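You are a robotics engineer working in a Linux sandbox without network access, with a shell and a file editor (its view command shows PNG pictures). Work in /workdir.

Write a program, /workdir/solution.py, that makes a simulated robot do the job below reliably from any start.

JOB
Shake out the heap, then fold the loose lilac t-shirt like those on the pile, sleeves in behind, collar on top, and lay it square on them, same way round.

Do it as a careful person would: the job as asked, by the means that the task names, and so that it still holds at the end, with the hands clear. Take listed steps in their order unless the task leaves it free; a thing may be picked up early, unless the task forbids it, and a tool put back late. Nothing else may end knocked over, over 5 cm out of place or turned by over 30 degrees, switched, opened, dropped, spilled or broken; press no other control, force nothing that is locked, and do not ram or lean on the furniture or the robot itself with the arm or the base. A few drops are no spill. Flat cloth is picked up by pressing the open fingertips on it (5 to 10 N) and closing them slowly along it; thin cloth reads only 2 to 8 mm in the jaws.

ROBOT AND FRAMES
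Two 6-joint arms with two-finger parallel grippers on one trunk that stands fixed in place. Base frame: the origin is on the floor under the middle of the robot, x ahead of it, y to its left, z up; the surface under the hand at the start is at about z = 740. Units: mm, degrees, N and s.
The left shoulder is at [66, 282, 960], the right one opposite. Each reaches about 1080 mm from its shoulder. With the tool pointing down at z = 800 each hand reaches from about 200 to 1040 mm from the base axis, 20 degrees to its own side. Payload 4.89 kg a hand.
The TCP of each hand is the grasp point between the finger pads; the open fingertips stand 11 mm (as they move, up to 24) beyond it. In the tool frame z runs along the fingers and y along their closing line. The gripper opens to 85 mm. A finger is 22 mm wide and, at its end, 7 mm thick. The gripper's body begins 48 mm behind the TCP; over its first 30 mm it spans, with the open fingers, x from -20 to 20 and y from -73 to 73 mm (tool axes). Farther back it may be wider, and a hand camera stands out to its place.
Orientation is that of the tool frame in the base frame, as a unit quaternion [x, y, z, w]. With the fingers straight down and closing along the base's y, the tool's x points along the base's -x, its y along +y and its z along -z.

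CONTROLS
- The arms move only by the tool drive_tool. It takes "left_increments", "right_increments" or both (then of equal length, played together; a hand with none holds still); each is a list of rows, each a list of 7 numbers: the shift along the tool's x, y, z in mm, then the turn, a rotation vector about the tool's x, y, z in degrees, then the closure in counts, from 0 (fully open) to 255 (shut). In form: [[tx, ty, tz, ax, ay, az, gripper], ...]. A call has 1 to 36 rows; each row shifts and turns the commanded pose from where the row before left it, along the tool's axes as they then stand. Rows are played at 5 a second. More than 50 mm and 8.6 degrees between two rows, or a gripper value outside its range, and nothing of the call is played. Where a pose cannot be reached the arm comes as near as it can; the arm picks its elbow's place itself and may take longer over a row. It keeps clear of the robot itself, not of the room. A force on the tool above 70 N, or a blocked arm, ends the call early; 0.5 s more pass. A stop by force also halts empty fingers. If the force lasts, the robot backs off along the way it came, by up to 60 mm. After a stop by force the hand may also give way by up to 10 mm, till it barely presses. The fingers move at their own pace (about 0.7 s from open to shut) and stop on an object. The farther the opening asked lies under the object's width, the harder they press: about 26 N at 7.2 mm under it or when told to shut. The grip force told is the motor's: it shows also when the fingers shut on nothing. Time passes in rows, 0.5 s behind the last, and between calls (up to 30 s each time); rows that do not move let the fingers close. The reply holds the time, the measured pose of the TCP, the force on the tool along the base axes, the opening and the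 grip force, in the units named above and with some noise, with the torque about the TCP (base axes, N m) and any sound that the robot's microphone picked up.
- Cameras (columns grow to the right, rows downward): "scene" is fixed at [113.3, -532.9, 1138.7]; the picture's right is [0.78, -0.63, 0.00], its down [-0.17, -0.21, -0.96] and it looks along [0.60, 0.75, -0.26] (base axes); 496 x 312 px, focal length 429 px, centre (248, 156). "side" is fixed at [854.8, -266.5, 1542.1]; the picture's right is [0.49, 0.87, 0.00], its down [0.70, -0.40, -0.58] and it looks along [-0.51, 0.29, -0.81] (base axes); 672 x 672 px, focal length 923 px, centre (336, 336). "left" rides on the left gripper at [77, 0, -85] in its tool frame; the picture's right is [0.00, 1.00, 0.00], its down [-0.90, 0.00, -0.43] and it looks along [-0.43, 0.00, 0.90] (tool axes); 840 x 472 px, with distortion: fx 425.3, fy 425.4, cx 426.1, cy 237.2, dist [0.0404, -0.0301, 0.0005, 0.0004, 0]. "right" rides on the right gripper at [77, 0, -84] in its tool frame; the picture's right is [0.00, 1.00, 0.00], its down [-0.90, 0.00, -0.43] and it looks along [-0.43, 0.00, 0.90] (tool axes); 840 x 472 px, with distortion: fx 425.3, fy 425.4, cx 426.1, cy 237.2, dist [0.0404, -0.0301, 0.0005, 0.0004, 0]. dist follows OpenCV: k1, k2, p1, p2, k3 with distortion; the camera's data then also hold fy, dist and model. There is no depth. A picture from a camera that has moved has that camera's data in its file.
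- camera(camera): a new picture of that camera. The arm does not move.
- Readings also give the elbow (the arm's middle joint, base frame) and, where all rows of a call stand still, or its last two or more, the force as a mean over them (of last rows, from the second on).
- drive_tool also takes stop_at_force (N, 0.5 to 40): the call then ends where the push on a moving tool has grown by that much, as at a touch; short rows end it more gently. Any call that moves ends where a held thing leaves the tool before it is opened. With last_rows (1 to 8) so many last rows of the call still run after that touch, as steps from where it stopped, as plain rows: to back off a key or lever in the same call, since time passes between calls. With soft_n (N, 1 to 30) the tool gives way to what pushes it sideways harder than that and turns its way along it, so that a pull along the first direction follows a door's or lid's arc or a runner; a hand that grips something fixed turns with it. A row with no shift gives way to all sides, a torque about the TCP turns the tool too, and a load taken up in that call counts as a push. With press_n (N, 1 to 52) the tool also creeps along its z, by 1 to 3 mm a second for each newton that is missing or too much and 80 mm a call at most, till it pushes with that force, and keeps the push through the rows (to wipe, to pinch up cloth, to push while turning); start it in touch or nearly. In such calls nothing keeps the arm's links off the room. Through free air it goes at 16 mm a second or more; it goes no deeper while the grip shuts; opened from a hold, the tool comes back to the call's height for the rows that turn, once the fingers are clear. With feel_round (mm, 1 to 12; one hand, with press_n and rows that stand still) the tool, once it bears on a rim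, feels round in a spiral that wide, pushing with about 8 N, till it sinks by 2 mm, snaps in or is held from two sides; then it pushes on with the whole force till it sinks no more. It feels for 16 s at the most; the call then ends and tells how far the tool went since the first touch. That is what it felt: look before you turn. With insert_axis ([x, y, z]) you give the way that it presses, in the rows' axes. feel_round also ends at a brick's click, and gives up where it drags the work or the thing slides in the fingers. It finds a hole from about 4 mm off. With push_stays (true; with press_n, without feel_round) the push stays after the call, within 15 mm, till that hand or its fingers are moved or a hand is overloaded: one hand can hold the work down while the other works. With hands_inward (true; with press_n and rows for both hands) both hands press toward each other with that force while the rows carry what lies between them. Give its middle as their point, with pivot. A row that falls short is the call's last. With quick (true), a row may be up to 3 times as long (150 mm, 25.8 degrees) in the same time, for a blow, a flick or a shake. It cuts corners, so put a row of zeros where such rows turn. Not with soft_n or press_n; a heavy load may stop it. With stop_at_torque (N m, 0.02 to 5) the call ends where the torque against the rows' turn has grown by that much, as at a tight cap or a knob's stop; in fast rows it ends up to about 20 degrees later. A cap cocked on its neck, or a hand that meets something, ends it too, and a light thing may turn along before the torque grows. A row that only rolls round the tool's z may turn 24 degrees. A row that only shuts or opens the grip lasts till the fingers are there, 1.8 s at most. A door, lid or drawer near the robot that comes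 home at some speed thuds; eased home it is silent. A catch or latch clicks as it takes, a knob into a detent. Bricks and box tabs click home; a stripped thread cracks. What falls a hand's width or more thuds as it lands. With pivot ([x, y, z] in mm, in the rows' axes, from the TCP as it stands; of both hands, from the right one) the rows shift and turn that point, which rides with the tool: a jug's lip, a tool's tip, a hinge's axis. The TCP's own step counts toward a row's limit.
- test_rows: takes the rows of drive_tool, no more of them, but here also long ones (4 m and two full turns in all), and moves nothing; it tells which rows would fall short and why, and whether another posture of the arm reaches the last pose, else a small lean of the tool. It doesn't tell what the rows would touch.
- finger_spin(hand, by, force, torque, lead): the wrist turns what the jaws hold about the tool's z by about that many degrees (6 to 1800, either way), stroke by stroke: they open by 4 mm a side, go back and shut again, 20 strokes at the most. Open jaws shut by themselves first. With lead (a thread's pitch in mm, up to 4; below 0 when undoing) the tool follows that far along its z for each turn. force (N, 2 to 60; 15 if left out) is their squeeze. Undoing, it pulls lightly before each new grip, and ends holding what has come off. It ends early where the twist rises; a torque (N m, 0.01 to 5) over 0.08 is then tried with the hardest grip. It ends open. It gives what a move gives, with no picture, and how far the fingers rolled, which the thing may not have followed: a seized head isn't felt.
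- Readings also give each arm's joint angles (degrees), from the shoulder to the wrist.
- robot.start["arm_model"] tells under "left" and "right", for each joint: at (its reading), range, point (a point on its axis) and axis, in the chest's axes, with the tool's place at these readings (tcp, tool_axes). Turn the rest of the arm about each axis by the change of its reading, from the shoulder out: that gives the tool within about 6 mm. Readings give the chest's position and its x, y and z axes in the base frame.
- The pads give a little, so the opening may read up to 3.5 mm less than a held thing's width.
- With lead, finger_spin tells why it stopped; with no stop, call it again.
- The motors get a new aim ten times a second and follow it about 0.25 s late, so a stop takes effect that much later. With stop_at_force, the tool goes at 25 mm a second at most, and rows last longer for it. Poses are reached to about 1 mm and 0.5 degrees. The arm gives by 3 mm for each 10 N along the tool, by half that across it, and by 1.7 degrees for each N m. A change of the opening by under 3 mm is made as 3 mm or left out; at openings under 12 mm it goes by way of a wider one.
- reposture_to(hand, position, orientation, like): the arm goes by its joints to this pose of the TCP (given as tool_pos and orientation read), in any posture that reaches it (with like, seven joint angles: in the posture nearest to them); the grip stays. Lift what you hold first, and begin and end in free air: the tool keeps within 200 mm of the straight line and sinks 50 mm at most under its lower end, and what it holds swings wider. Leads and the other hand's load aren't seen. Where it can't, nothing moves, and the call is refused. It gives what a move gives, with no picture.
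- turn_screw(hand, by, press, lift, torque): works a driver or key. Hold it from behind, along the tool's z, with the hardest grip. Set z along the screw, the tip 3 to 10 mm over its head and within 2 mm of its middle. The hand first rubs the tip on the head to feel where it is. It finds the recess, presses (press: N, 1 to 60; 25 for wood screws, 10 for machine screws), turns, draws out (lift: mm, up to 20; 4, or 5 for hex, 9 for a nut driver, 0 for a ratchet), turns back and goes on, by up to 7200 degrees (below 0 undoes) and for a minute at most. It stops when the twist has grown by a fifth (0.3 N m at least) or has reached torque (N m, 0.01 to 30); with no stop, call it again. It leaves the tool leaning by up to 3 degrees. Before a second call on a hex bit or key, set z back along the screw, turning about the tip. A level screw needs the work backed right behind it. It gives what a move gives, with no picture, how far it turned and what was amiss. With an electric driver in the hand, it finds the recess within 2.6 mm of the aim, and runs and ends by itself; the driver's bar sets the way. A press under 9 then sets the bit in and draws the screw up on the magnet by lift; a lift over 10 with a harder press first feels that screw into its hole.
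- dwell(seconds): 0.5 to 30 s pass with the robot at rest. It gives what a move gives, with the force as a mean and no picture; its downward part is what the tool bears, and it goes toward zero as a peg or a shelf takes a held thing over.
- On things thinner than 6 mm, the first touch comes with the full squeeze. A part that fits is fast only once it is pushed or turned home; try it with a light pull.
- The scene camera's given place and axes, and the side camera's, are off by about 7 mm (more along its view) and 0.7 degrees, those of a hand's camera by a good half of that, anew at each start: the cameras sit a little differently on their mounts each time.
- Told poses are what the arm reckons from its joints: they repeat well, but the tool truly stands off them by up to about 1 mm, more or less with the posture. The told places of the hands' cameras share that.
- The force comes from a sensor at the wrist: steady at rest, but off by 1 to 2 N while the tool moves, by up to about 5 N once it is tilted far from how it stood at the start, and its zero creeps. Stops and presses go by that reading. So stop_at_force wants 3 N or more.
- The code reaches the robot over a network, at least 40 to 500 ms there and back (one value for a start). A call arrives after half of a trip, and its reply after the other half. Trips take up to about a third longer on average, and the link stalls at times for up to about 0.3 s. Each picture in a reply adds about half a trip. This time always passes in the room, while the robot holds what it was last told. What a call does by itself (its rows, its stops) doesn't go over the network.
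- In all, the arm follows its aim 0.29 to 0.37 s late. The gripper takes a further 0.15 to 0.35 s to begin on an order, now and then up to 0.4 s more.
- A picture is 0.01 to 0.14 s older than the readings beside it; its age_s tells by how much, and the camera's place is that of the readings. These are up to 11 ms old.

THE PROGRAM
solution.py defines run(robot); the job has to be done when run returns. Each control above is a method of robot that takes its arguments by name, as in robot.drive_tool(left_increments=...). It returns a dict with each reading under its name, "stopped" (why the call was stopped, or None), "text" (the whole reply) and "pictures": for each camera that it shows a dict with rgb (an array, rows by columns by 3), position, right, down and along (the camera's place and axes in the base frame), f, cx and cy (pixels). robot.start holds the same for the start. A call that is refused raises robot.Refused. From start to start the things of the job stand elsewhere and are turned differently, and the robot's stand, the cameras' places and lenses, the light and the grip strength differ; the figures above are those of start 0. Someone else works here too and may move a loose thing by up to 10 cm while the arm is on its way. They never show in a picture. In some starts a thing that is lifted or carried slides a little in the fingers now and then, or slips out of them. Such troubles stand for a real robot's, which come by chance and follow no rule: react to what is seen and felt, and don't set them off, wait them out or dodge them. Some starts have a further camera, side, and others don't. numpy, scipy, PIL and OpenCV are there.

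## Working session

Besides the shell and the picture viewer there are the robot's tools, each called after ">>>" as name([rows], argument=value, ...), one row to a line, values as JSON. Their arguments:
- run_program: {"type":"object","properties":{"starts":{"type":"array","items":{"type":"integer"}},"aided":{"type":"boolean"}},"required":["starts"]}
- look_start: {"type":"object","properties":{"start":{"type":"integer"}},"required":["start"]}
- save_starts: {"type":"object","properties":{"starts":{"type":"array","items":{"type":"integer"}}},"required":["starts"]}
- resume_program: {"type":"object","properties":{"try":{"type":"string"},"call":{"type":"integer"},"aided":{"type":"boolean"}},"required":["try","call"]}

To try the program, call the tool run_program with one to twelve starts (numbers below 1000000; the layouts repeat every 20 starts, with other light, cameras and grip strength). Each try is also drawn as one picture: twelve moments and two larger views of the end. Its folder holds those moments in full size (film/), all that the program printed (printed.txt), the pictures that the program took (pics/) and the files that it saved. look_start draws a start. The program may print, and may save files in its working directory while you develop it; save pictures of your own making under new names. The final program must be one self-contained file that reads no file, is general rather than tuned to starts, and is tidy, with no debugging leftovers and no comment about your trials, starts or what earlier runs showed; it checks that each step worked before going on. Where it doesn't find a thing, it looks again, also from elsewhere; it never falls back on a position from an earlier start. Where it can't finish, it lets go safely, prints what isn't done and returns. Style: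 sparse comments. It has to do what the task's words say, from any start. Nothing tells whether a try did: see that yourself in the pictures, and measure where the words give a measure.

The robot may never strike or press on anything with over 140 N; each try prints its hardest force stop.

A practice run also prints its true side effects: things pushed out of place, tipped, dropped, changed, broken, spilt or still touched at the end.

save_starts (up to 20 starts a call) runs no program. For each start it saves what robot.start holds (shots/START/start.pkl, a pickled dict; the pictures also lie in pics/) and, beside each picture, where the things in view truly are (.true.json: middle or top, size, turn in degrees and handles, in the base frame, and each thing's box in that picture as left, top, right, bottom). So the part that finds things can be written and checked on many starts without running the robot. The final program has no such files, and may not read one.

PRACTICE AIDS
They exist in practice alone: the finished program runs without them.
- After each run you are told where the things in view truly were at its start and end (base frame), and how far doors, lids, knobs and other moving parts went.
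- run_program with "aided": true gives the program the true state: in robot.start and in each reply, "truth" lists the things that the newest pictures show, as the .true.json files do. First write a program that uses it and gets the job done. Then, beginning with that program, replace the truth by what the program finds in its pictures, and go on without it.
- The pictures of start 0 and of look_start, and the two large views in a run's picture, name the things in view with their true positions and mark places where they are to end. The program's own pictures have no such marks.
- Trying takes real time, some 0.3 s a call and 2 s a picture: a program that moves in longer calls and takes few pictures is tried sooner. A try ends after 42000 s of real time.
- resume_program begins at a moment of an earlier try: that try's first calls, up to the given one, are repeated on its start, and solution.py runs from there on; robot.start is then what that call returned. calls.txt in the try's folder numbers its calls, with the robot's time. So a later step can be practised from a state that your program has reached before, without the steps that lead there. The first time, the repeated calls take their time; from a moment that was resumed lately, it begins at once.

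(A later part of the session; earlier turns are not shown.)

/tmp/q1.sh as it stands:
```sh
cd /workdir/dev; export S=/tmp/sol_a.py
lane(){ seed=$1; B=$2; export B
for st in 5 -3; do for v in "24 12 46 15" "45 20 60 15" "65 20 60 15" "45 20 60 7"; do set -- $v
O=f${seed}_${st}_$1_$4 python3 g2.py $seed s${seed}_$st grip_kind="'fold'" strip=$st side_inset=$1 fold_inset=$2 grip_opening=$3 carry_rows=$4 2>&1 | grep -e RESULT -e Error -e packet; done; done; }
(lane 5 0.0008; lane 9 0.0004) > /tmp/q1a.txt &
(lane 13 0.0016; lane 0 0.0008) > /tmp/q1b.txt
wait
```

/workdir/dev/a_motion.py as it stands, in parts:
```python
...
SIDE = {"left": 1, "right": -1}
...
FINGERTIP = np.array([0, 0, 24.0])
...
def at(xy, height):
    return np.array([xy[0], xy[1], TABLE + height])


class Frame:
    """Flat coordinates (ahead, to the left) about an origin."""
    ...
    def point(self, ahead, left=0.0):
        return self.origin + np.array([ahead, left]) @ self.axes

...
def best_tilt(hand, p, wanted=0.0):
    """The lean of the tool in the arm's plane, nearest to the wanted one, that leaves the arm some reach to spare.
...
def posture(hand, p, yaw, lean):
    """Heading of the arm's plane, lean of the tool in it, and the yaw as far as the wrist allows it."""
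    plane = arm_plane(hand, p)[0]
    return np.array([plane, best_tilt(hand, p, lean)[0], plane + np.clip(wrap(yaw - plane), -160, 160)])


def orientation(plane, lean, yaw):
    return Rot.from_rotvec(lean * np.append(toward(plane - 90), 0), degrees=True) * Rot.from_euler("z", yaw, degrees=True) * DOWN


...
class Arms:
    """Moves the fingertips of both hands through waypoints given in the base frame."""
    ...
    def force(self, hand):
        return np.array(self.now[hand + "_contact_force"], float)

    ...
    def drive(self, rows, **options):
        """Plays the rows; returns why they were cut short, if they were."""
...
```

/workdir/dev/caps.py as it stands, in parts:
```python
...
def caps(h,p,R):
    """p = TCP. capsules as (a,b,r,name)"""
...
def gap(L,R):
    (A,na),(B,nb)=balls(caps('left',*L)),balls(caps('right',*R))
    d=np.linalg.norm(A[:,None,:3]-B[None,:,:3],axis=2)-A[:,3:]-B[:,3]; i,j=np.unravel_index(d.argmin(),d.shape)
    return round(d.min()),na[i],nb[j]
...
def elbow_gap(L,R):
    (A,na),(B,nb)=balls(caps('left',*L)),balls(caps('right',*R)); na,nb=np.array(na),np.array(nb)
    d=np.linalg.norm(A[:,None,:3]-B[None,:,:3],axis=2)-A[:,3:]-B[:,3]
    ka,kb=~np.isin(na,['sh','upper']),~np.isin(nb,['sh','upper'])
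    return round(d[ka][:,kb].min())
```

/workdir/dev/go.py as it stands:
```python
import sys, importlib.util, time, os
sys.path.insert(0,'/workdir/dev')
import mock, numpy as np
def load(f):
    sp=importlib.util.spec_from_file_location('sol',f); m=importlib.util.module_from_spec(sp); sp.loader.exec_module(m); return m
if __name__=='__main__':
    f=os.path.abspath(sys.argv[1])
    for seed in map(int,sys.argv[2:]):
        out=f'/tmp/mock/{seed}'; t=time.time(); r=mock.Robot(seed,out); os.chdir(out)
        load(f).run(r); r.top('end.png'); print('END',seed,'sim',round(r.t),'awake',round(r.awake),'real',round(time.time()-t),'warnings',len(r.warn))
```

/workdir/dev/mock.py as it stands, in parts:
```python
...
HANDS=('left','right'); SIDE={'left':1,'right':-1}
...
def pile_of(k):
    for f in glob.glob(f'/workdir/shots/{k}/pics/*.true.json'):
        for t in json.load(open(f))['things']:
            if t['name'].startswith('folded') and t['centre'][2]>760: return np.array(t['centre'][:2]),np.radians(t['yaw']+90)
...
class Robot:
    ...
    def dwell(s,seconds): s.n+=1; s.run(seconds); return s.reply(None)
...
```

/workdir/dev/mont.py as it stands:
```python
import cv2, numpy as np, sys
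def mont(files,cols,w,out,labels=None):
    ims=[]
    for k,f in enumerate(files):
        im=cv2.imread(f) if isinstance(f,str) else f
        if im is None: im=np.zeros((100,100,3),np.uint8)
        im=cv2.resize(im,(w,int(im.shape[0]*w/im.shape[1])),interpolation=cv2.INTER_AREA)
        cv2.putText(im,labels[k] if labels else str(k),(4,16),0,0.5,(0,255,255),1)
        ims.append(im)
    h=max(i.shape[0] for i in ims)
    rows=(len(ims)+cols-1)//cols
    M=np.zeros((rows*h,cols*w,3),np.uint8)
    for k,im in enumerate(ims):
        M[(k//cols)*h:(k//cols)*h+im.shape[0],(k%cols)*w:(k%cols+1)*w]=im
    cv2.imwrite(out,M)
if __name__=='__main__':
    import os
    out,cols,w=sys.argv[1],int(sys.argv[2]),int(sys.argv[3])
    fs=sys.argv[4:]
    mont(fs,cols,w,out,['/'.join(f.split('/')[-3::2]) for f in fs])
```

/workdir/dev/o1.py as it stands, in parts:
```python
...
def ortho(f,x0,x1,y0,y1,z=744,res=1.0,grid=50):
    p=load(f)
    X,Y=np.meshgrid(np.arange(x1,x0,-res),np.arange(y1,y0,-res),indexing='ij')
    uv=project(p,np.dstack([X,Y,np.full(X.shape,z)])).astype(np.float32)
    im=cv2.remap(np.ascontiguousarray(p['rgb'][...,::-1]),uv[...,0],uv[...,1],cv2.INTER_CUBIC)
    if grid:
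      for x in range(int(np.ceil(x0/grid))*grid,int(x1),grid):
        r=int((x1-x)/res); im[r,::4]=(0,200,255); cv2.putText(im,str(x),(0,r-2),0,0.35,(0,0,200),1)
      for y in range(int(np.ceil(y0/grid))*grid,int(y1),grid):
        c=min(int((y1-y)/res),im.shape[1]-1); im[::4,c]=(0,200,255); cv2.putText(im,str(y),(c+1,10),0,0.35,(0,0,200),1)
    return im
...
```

```bash
cd /workdir/dev
cat > t5.py <<'E'

def run(robot):
    a = Arms(robot)
    R = lambda x, z, c: [x, 0, z, 0, 0, 0, c]
    def go(name, rows, **kw):
        t = a.now['clock']; stop = a.drive({'right': rows}, **kw)
        s = '%-16s dt %.2f gap %.1f grip %.0f %s' % (name, a.now['clock'] - t, a.now['right_finger_gap'], a.now['right_grasp_force'], (stop or '')[:100])
        a.now = robot.dwell(seconds=1); s += ' | later gap %.1f' % a.now['right_finger_gap']
        t = a.now['clock']; a.drive({'right': [R(0, 0, 0)]}); print(s, '| open dt %.2f' % (a.now['clock'] - t), flush=True)
    a.go({'right': dict(pos=at((600, -330), 260), yaw=0)})
    go('none', [R(3, 0, 0)])
    go('pure', [R(0, 0, 255)])
    go('moving', [R(-3, 0, 255)])
    go('moving 249', [R(3, 0, 249)])
    go('quick', [R(-3, 0, 255)], quick=True)
    go('quick long', [R(0, -60, 255)], quick=True)
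    go('then 254', [R(3, 0, 255), R(-3, 0, 254)])
    go('press', [R(3, 0, 255)], press_n=3)
    go('soft', [R(-3, 0, 255)], soft_n=10)
    go('stopforce', [R(2, 0, 255)], stop_at_force=10)
    go('stoptorque', [[0, 0, 0, 0, 0, 2, 255]], stop_at_torque=2)
    go('stays', [R(0, 0, 255)], press_n=3, push_stays=True)
    a.go({'right': at((600, -330), 60)}, {'right': at((600, -330), -8), 'step': 30})
    for i in range(2):
        go('touch', [R(0, 4, 0)] * 5 + [R(0, -30, 255)], stop_at_force=4, last_rows=1)
        a.go({'right': at((600, -330), -8), 'step': 30})
    a.go({'right': dict(pos=at((600, -330), 20), opening=46), 'rows': 3}, {'right': at((600, -330), 3), 'step': 30})
    for c in (255, 255):
        t = a.now['clock']; stop = a.drive({'right': [R(0, 2, c)] * 8}, stop_at_force=4)
        print('shut into touch dt %.2f gap %.1f' % (a.now['clock'] - t, a.now['right_finger_gap']), a.force('right'), stop)
        a.now = robot.dwell(seconds=1); print('   later', a.now['right_finger_gap'])
        a.go({'right': dict(pos=at((600, -330), 20), opening=46), 'rows': 3}, {'right': at((600, -330), 1), 'step': 30})
    a.go({'right': at((600, -330), 200)})
E
cat a_motion.py t5.py > ../solution.py; cat /tmp/q1a.txt | cut -c1-20,130-300
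```

```text
(no output)
```

>>> run_program(starts=[9], aided=true)

```text
start 9: the program ran to its end; ended at 88 s after 54 calls; force stops 0; side effects: none; picture: runs/015_start9/film.png
truly, at the start (base frame, mm): lilac t-shirt middle [500.0, 53.0, 784.0], its own corners (two of the hem, then the upper outer ends) [[406.0, 45.0, 744.0], [510.0, 71.0, 742.0], [419.0, -73.0, 752.0], [431.0, 112.0, 741.0]], the middle of its top edge [609.0, 21.0, 745.0], 12% lying open; folded lilac t-shirt middle [531.0, 342.0, 769.0], turned -103.0 degrees; folded lilac t-shirt middle [546.0, 347.0, 749.0], turned -105.0 degrees
truly, at the end (base frame, mm): lilac t-shirt middle [500.0, 53.0, 784.0], its own corners (two of the hem, then the upper outer ends) [[406.0, 45.0, 744.0], [510.0, 71.0, 742.0], [419.0, -73.0, 752.0], [431.0, 112.0, 741.0]], the middle of its top edge [609.0, 21.0, 745.0], 12% lying open; folded lilac t-shirt middle [531.0, 342.0, 769.0], turned -103.0 degrees; folded lilac t-shirt middle [546.0, 347.0, 749.0], turned -105.0 degrees
none             dt 0.90 gap 85.2 grip 0  | later gap 85.2 | open dt 0.80
pure             dt 2.00 gap 0.0 grip 33  | later gap 0.0 | open dt 1.90
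moving           dt 1.50 gap 0.0 grip 33  | later gap 0.0 | open dt 1.90
moving 249       dt 1.50 gap 2.0 grip 0  | later gap 2.0 | open dt 1.90
quick            dt 1.50 gap 0.0 grip 33  | later gap 0.0 | open dt 1.90
quick long       dt 1.50 gap 0.0 grip 29  | later gap 0.0 | open dt 1.90
then 254         dt 1.80 gap 0.0 grip 33  | later gap 0.0 | open dt 1.70
press            dt 1.50 gap 0.0 grip 32  | later gap 0.0 | open dt 1.90
soft             dt 1.50 gap 0.0 grip 33  | later gap 0.0 | open dt 1.90
stopforce        dt 1.50 gap 0.0 grip 33  | later gap 0.0 | open dt 1.90
stoptorque       dt 1.50 gap 0.0 grip 33  | later gap 0.0 | open dt 1.90
stays            dt 1.80 gap 0.0 grip 33  | later gap 0.0 | open dt 1.90
touch            dt 2.70 gap 0.0 grip 8  | later gap 0.0 | open dt 1.70
touch            dt 2.70 gap 0.0 grip 32  | later gap 0.0 | open dt 1.90
shut into touch dt 1.40 gap 0.0 [0.  0.7 1. ] stopped in row 4 (right hand): the force on the tool changed by as much as was asked; the commanded pose now lies on the row's line, as far along as the tool got
   later 0.0
shut into touch dt 1.40 gap 0.0 [-3.9  1.  10.6] stopped in row 4 (right hand): the force on the tool changed by as much as was asked; the commanded pose now lies on the row's line, as far along as the tool got
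   later 0.0
```

```bash
cd /workdir/dev; cat /tmp/q1a.txt | cut -c1-300; ps aux | grep g2.py | head -3; ls /tmp/mock | tr '\n' ' '; python3 mont.py m.png 8 180 /tmp/mock/f0_5_24_15/res.png /tmp/mock/f0_5_45_15/res.png /tmp/mock/f0_5_65_15/res.png /tmp/mock/f0_5_45_7/res.png /tmp/mock/f0_-3_24_15/res.png /tmp/mock/f0_-3_45_15/res.png /tmp/mock/f0_-3_65_15/res.png /tmp/mock/f0_-3_45_7/res.png /tmp/mock/f5_*/res.png /tmp/mock/f0_5_24_15/pack.png /tmp/mock/f0_-3_24_15/pack.png /tmp/mock/f13_5_24_15/pack.png
```

```text
agent     7210  0.0  0.0   4320  2672 ?        S    20:41   0:00 grep g2.py
13 15 16_0 4 4_1 a b c d f0_-3_24_15 f0_-3_45_15 f0_-3_45_7 f0_-3_65_15 f0_5_24_15 f0_5_45_15 f0_5_45_7 f0_5_65_15 f1 f13_-3_24_15 f13_-3_45_15 f13_-3_45_7 f13_-3_65_15 f13_5_24_15 f13_5_45_15 f13_5_45_7 f13_5_65_15 f5_-3_24_15 f5_-3_45_15 f5_-3_45_7 f5_-3_65_15 f5_5_24_15 f5_5_45_15 f5_5_45_7 f5_5_65_15 f9_-3_24_15 f9_-3_45_15 f9_-3_65_15 f9_5_24_15 f9_5_45_15 f9_5_45_7 f9_5_65_15 snap_s0_-3.pkl snap_s0_5.pkl snap_s13_-3.pkl snap_s13_5.pkl t [ WARN:0@0.017] global loadsave.cpp:275 findDecoder imread_('/tmp/mock/f5_*/res.png'): can't open/read file: check file path/integrity
```

View /workdir/dev/m.png

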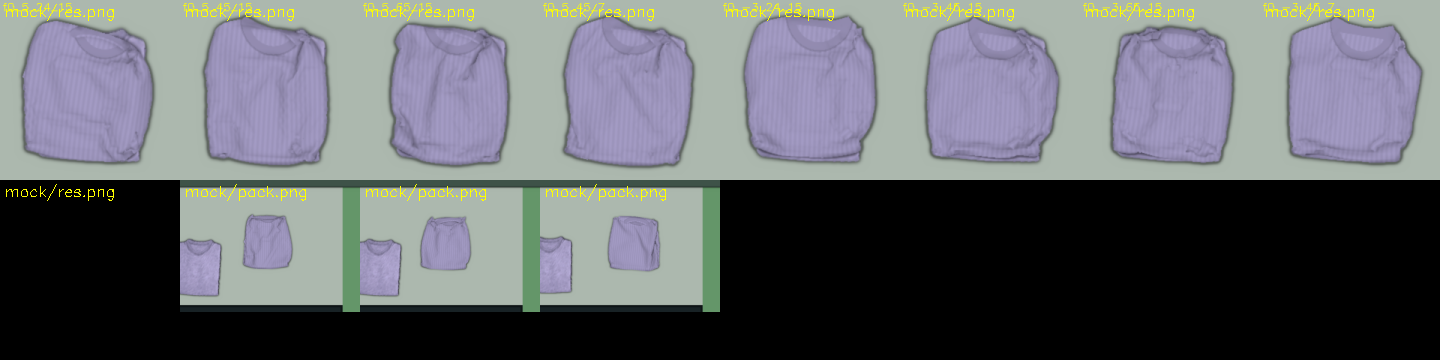

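```bash
cd /workdir/dev; pkill -f g2.py; pkill -f q1.sh; ls ../runs/013_start0/pics | grep png | tail -14 | tr '\n' ' '; cat > o5.py <<'E'
exec(open('o1.py').read().split("if __name__")[0])
import glob
R='/workdir/runs/013_start'
raw=[cv2.resize(cv2.imread(R+f),None,fx=.55,fy=.55) for f in ('5/pics/124_left.png','13/pics/147_left.png')]
L=sorted(glob.glob(R+'0/pics/*.png'))
print(L[-8:])
a=ortho(R+'5/pics/124_left.png',300,900,-320,100,z=750,res=1.2)
b=ortho(R+'13/pics/147_left.png',300,900,-270,150,z=750,res=1.2)
c=ortho(L[-5],300,900,-250,170,z=750,res=1.2)
d=ortho(L[-3],300,900,-250,170,z=756,res=1.2)
top=np.hstack([a,b,c,d]); bot=np.hstack(raw+[cv2.resize(cv2.imread(L[-5]),None,fx=.55,fy=.55)]); bot=np.pad(bot,((0,0),(0,top.shape[1]-bot.shape[1]),(0,0)))
cv2.imwrite('m.png',np.vstack([top,bot]))
E
python3 o5.py
```

```text
089_right.png 098_left.png 099_right.png 102_right.png 103_left.png 114_left.png 115_right.png 117_left.png 118_right.png 124_left.png 130_left.png 131_right.png 133_left.png 134_right.png ['/workdir/runs/013_start0/pics/115_right.png', '/workdir/runs/013_start0/pics/117_left.png', '/workdir/runs/013_start0/pics/118_right.png', '/workdir/runs/013_start0/pics/124_left.png', '/workdir/runs/013_start0/pics/130_left.png', '/workdir/runs/013_start0/pics/131_right.png', '/workdir/runs/013_start0/pics/133_left.png', '/workdir/runs/013_start0/pics/134_right.png']Traceback (most recent call last):
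  File "/workdir/dev/o5.py", line 7, in <module>
    a=ortho(R+'5/pics/124_left.png',300,900,-320,100,z=750,res=1.2)
  File "<string>", line 13, in ortho
IndexError: index 500 is out of bounds for axis 0 with size 500
```

View /workdir/dev/m.png

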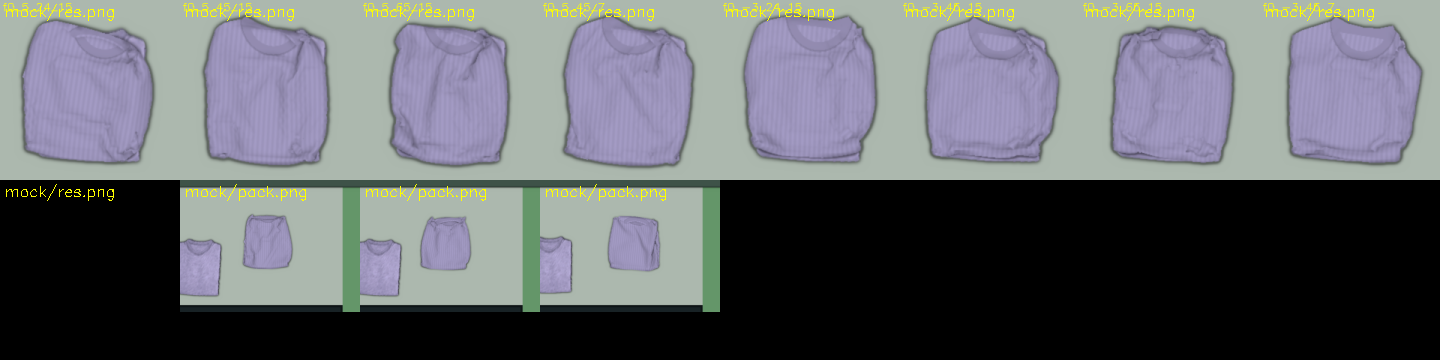

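```bash
cd /workdir/dev; sed -i 's/r=int((x1-x)\/res); im/r=min(int((x1-x)\/res),im.shape[0]-1); im/' o1.py; python3 o5.py >/dev/null
```

```text
(no output)
```

View /workdir/dev/m.png

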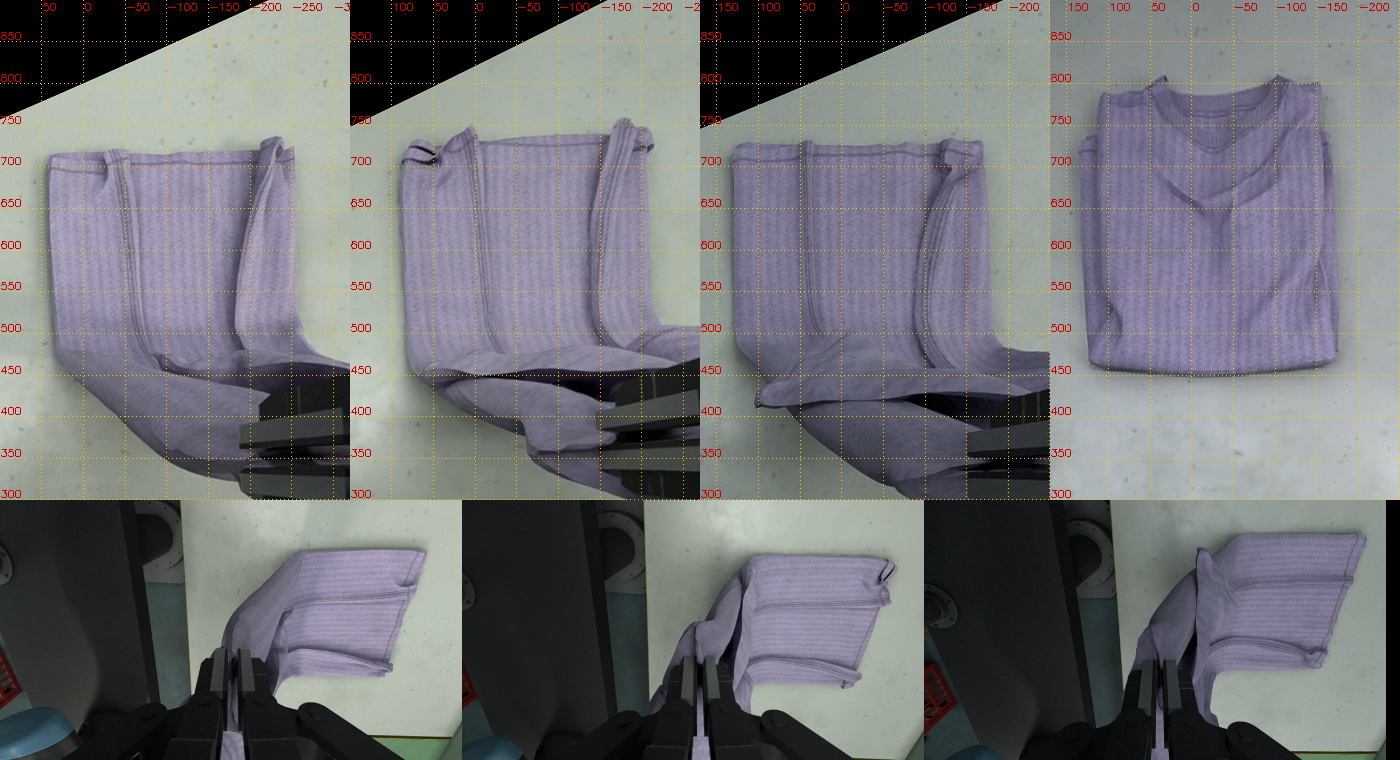

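```bash
cd /workdir/dev; cat caps.py; cat > r2.py <<'E'
import sys; exec(open('a_motion.py').read())
import mock, caps
def pose(h,p,yaw,lean):
    r=orientation(*posture(h,p,yaw,lean)); return p-r.apply(FINGERTIP),r.as_matrix()
for k in range(20):
    pc,pa=mock.pile_of(k); f=Frame(pc,np.degrees(pa)); f=Frame(f.point(-182),f.angle); s='%2d near %d y %d a %3d |'%(k,*f.origin,f.angle)
    for off in (90,115):
        land=365
        while best_tilt('right',at(f.point(land,-off),385))[1]<4: land-=4
        s+=' short%d %3d'%(off,365-land)
    for off,lean in ((90,0),(90,25),(105,0),(105,25)):
        g=[]
        for a,z in ((land,385),(300,320),(200,220),(100,110),(30,58)):
            P=[pose(h,at(f.point(a,SIDE[h]*off),z),f.angle-90*SIDE[h],lean*(h=='right')) for h in HANDS]
            g.append((caps.gap(*P)[0],caps.elbow_gap(*P)))
        g=np.array(g); s+=' | %d/%d gap %3d@%d el %3d'%(off,lean,g[:,0].min(),g[:,0].argmin(),g[:,1].min())
    s+=' | L tilt %d %d R %d'%(*best_tilt('left',at(f.point(30,90),58)),best_tilt('right',at(f.point(30,-90),58))[0])
    print(s)
for off in (80,90,105):
    f=Frame((465,-70),0)
    print(off,[np.round(caps.gap(*[pose(h,at(f.point(a,SIDE[h]*off),z),-90*SIDE[h],0) for h in HANDS])[0]) for a,z in ((0,5),(0,130),(250,400))])
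f=Frame((324,485),-3.5)
print('blocked case',caps.gap(pose('left',at((332,617),342),-90,0),pose('right',at((316,353),342),90,0)),caps.elbow_gap(pose('left',at((332,617),342),-90,0),pose('right',at((316,353),342),90,0)))
E
python3 r2.py
```

```text
import numpy as np, json
from scipy.spatial.transform import Rotation as Rot
SIDE={'left':1,'right':-1}
def caps(h,p,R):
    """p = TCP. capsules as (a,b,r,name)"""
    b=np.array([60,420*SIDE[h],960.]); z=R[:,2]; w=p-242*z; d=w-b; r=np.hypot(*d[:2])
    a=np.arctan2(d[1],d[0])+SIDE[h]*np.arcsin(min(1,127/r)); u=np.array([np.cos(a),np.sin(a),0]); n=np.array([-u[1],u[0],0])
    e=np.cross(z,n); e/=np.linalg.norm(e); w2=w-100*e; i=-SIDE[h]*n; w1=w2-127*i; x,y=(w1-b)@u,w1[2]-960; D=min(np.hypot(x,y),816.9)
    t=np.arctan2(y,x)+np.arccos((425**2+D*D-392**2)/(2*425*D)); el=b+425*(np.cos(t)*u+[0,0,np.sin(t)])
    up=(el-b)/425; fo=(w1-el)/392
    return [(b+38*i,b+158*i,60,'sh'),(b+138*i,b+138*i+400*up,50,'upper'),(el+27*i,el+147*i,55,'elbow'),(el+7*i+10*fo,el+7*i+390*fo,38,'fore'),
      (w1-13*i,w1+127*i,40,'w1'),(w2-20*e,w,40,'w2'),(w-20*z,w+100*z,40,'w3'),(w+100*z,p-85*z,40,'body'),
      (p-60*z+45*R[:,1],p-60*z-45*R[:,1],22,'knuckle'),(p-40*z,p+12*z,14,'finger'),(p+R@[77,0,-85],p+R@[30,0,-130],22,'cam')]
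def balls(C):
    out=[];names=[]
    for a,b,r,nm in C:
        for t in np.linspace(0,1,2+int(np.linalg.norm(b-a)/15)): out.append([*(a+(b-a)*t),r]); names.append(nm)
    return np.array(out),names
def gap(L,R):
    (A,na),(B,nb)=balls(caps('left',*L)),balls(caps('right',*R))
    d=np.linalg.norm(A[:,None,:3]-B[None,:,:3],axis=2)-A[:,3:]-B[:,3]; i,j=np.unravel_index(d.argmin(),d.shape)
    return round(d.min()),na[i],nb[j]
def pose(run,f):
    j=json.load(open(f'/workdir/runs/{run}/pics/{f}.json')); r,d,a=[np.array(j[k]) for k in ('right','down','along')]
    z=0.902*a-0.431*d; x=-0.431*a-0.902*d
    return np.array(j['position'])-77*x+85*z,np.array([x,r,z]).T
if __name__=='__main__':
    print('16 blocked',gap(pose('011_start16','085_left'),pose('011_start16','086_right')),gap(pose('011_start16','092_left'),pose('011_start16','093_right')))
    for run,l,r,dz in (('007_start0','084_left','085_right',0),('007_start0','101_left','100_right',0),('007_start13','087_left','088_right',0),('007_start13','101_left','100_right',0),('007_start4','116_left','117_right',0),('007_start4','130_left','129_right',0),('007_start7','180_left','181_right',0)):
        L,R=pose(run,l),pose(run,r); low=lambda P:(P[0]-[0,0,P[0][2]+24*P[1][2,2]-744],P[1])
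        print(run,l,L[0].round(),R[0].round(),gap(L,R),gap(low(L),low(R)))
def elbow_gap(L,R):
    (A,na),(B,nb)=balls(caps('left',*L)),balls(caps('right',*R)); na,nb=np.array(na),np.array(nb)
    d=np.linalg.norm(A[:,None,:3]-B[None,:,:3],axis=2)-A[:,3:]-B[:,3]
    ka,kb=~np.isin(na,['sh','upper']),~np.isin(nb,['sh','upper'])
    return round(d[ka][:,kb].min())
 0 near 315 y 454 a  -3 | short90   0 short115   0 | 90/0 gap  38@4 el  38 | 90/25 gap  29@4 el 109 | 105/0 gap  56@4 el  58 | 105/25 gap  28@4 el 133 | L tilt 0 46 R 0
 1 near 355 y 315 a   7 | short90   0 short115   0 | 90/0 gap  94@4 el  94 | 90/25 gap 129@1 el 129 | 105/0 gap 120@4 el 120 | 105/25 gap 155@4 el 158 | L tilt 0 45 R 0
 2 near 459 y 407 a  14 | short90  56 short115  40 | 90/0 gap  94@4 el  94 | 90/25 gap 130@3 el 130 | 105/0 gap 120@4 el 120 | 105/25 gap 159@3 el 159 | L tilt 0 153 R 0
 3 near 409 y 543 a -21 | short90   0 short115   0 | 90/0 gap  55@4 el  55 | 90/25 gap  41@4 el 103 | 105/0 gap  65@4 el  68 | 105/25 gap  41@4 el 128 | L tilt 0 193 R 12
 4 near 338 y 510 a   0 | short90   0 short115   0 | 90/0 gap  41@4 el  41 | 90/25 gap  24@4 el 104 | 105/0 gap  53@4 el  57 | 105/25 gap  32@4 el 129 | L tilt 0 91 R 3
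 5 near 302 y 389 a   5 | short90   0 short115   0 | 90/0 gap  67@4 el  67 | 90/25 gap  52@4 el 131 | 105/0 gap  69@4 el  88 | 105/25 gap  57@4 el 154 | L tilt -6 26 R 0
 6 near 370 y 442 a -12 | short90   0 short115   0 | 90/0 gap  41@4 el  41 | 90/25 gap  73@4 el 117 | 105/0 gap  62@4 el  62 | 105/25 gap  77@4 el 141 | L tilt 0 109 R 0
 7 near 399 y 528 a   2 | short90  56 short115  24 | 90/0 gap  74@4 el  74 | 90/25 gap  58@4 el 109 | 105/0 gap  90@4 el  91 | 105/25 gap  62@4 el 134 | L tilt 0 155 R 12
 8 near 308 y 437 a  -5 | short90   0 short115   0 | 90/0 gap  38@4 el  38 | 90/25 gap  26@4 el 111 | 105/0 gap  55@4 el  58 | 105/25 gap  27@4 el 135 | L tilt 0 35 R 0
 9 near 353 y 382 a -13 | short90   0 short115   0 | 90/0 gap  54@4 el  54 | 90/25 gap  93@4 el 127 | 105/0 gap  74@4 el  74 | 105/25 gap  91@4 el 151 | L tilt 0 79 R 0
10 near 329 y 358 a  -2 | short90   0 short115   0 | 90/0 gap  73@4 el  73 | 90/25 gap  92@4 el 134 | 105/0 gap  93@4 el  93 | 105/25 gap  95@4 el 156 | L tilt 0 33 R 0
11 near 323 y 377 a  -3 | short90   0 short115   0 | 90/0 gap  64@4 el  64 | 90/25 gap  74@4 el 128 | 105/0 gap  83@4 el  83 | 105/25 gap  76@4 el 150 | L tilt 0 31 R 0
12 near 470 y 383 a   1 | short90   0 short115   0 | 90/0 gap  86@4 el  86 | 90/25 gap 133@2 el 133 | 105/0 gap 111@4 el 111 | 105/25 gap 162@2 el 162 | L tilt 0 181 R 0
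13 near 331 y 499 a   0 | short90   0 short115   0 | 90/0 gap  37@4 el  37 | 90/25 gap  26@4 el 104 | 105/0 gap  52@4 el  56 | 105/25 gap  33@4 el 129 | L tilt 0 78 R 1
14 near 389 y 565 a -16 | short90   0 short115   0 | 90/0 gap  42@4 el  68 | 90/25 gap  22@4 el 100 | 105/0 gap  47@4 el  82 | 105/25 gap  22@4 el 126 | L tilt 0 182 R 16
15 near 375 y 499 a   3 | short90   4 short115   0 | 90/0 gap  59@4 el  59 | 90/25 gap  54@4 el 111 | 105/0 gap  75@4 el  75 | 105/25 gap  61@4 el 135 | L tilt 0 117 R 5
16 near 530 y 445 a   8 | short90 120 short115 100 | 90/0 gap 108@4 el 108 | 90/25 gap 132@3 el 132 | 105/0 gap 128@4 el 128 | 105/25 gap 158@4 el 158 | L tilt 0 243 R 12
17 near 359 y 481 a  -2 | short90   0 short115   0 | 90/0 gap  44@4 el  44 | 90/25 gap  50@4 el 111 | 105/0 gap  64@4 el  64 | 105/25 gap  57@4 el 135 | L tilt 0 99 R 0
18 near 457 y 423 a   8 | short90  36 short115  16 | 90/0 gap  86@4 el  86 | 90/25 gap 133@3 el 133 | 105/0 gap 111@4 el 111 | 105/25 gap 157@4 el 157 | L tilt 0 164 R 0
19 near 365 y 521 a -11 | short90   0 short115   0 | 90/0 gap  38@4 el  38 | 90/25 gap  28@4 el 104 | 105/0 gap  53@4 el  53 | 105/25 gap  32@4 el 130 | L tilt 0 134 R 5
80 [np.int64(80), np.int64(80), np.int64(83)]
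90 [np.int64(100), np.int64(100), np.int64(103)]
105 [np.int64(130), np.int64(130), np.int64(132)]
blocked case (69, 'elbow', 'w2') 69
```

```bash
cd /workdir; ls
```

```text
dev
pics
runs
shots
solution.py
start0
```

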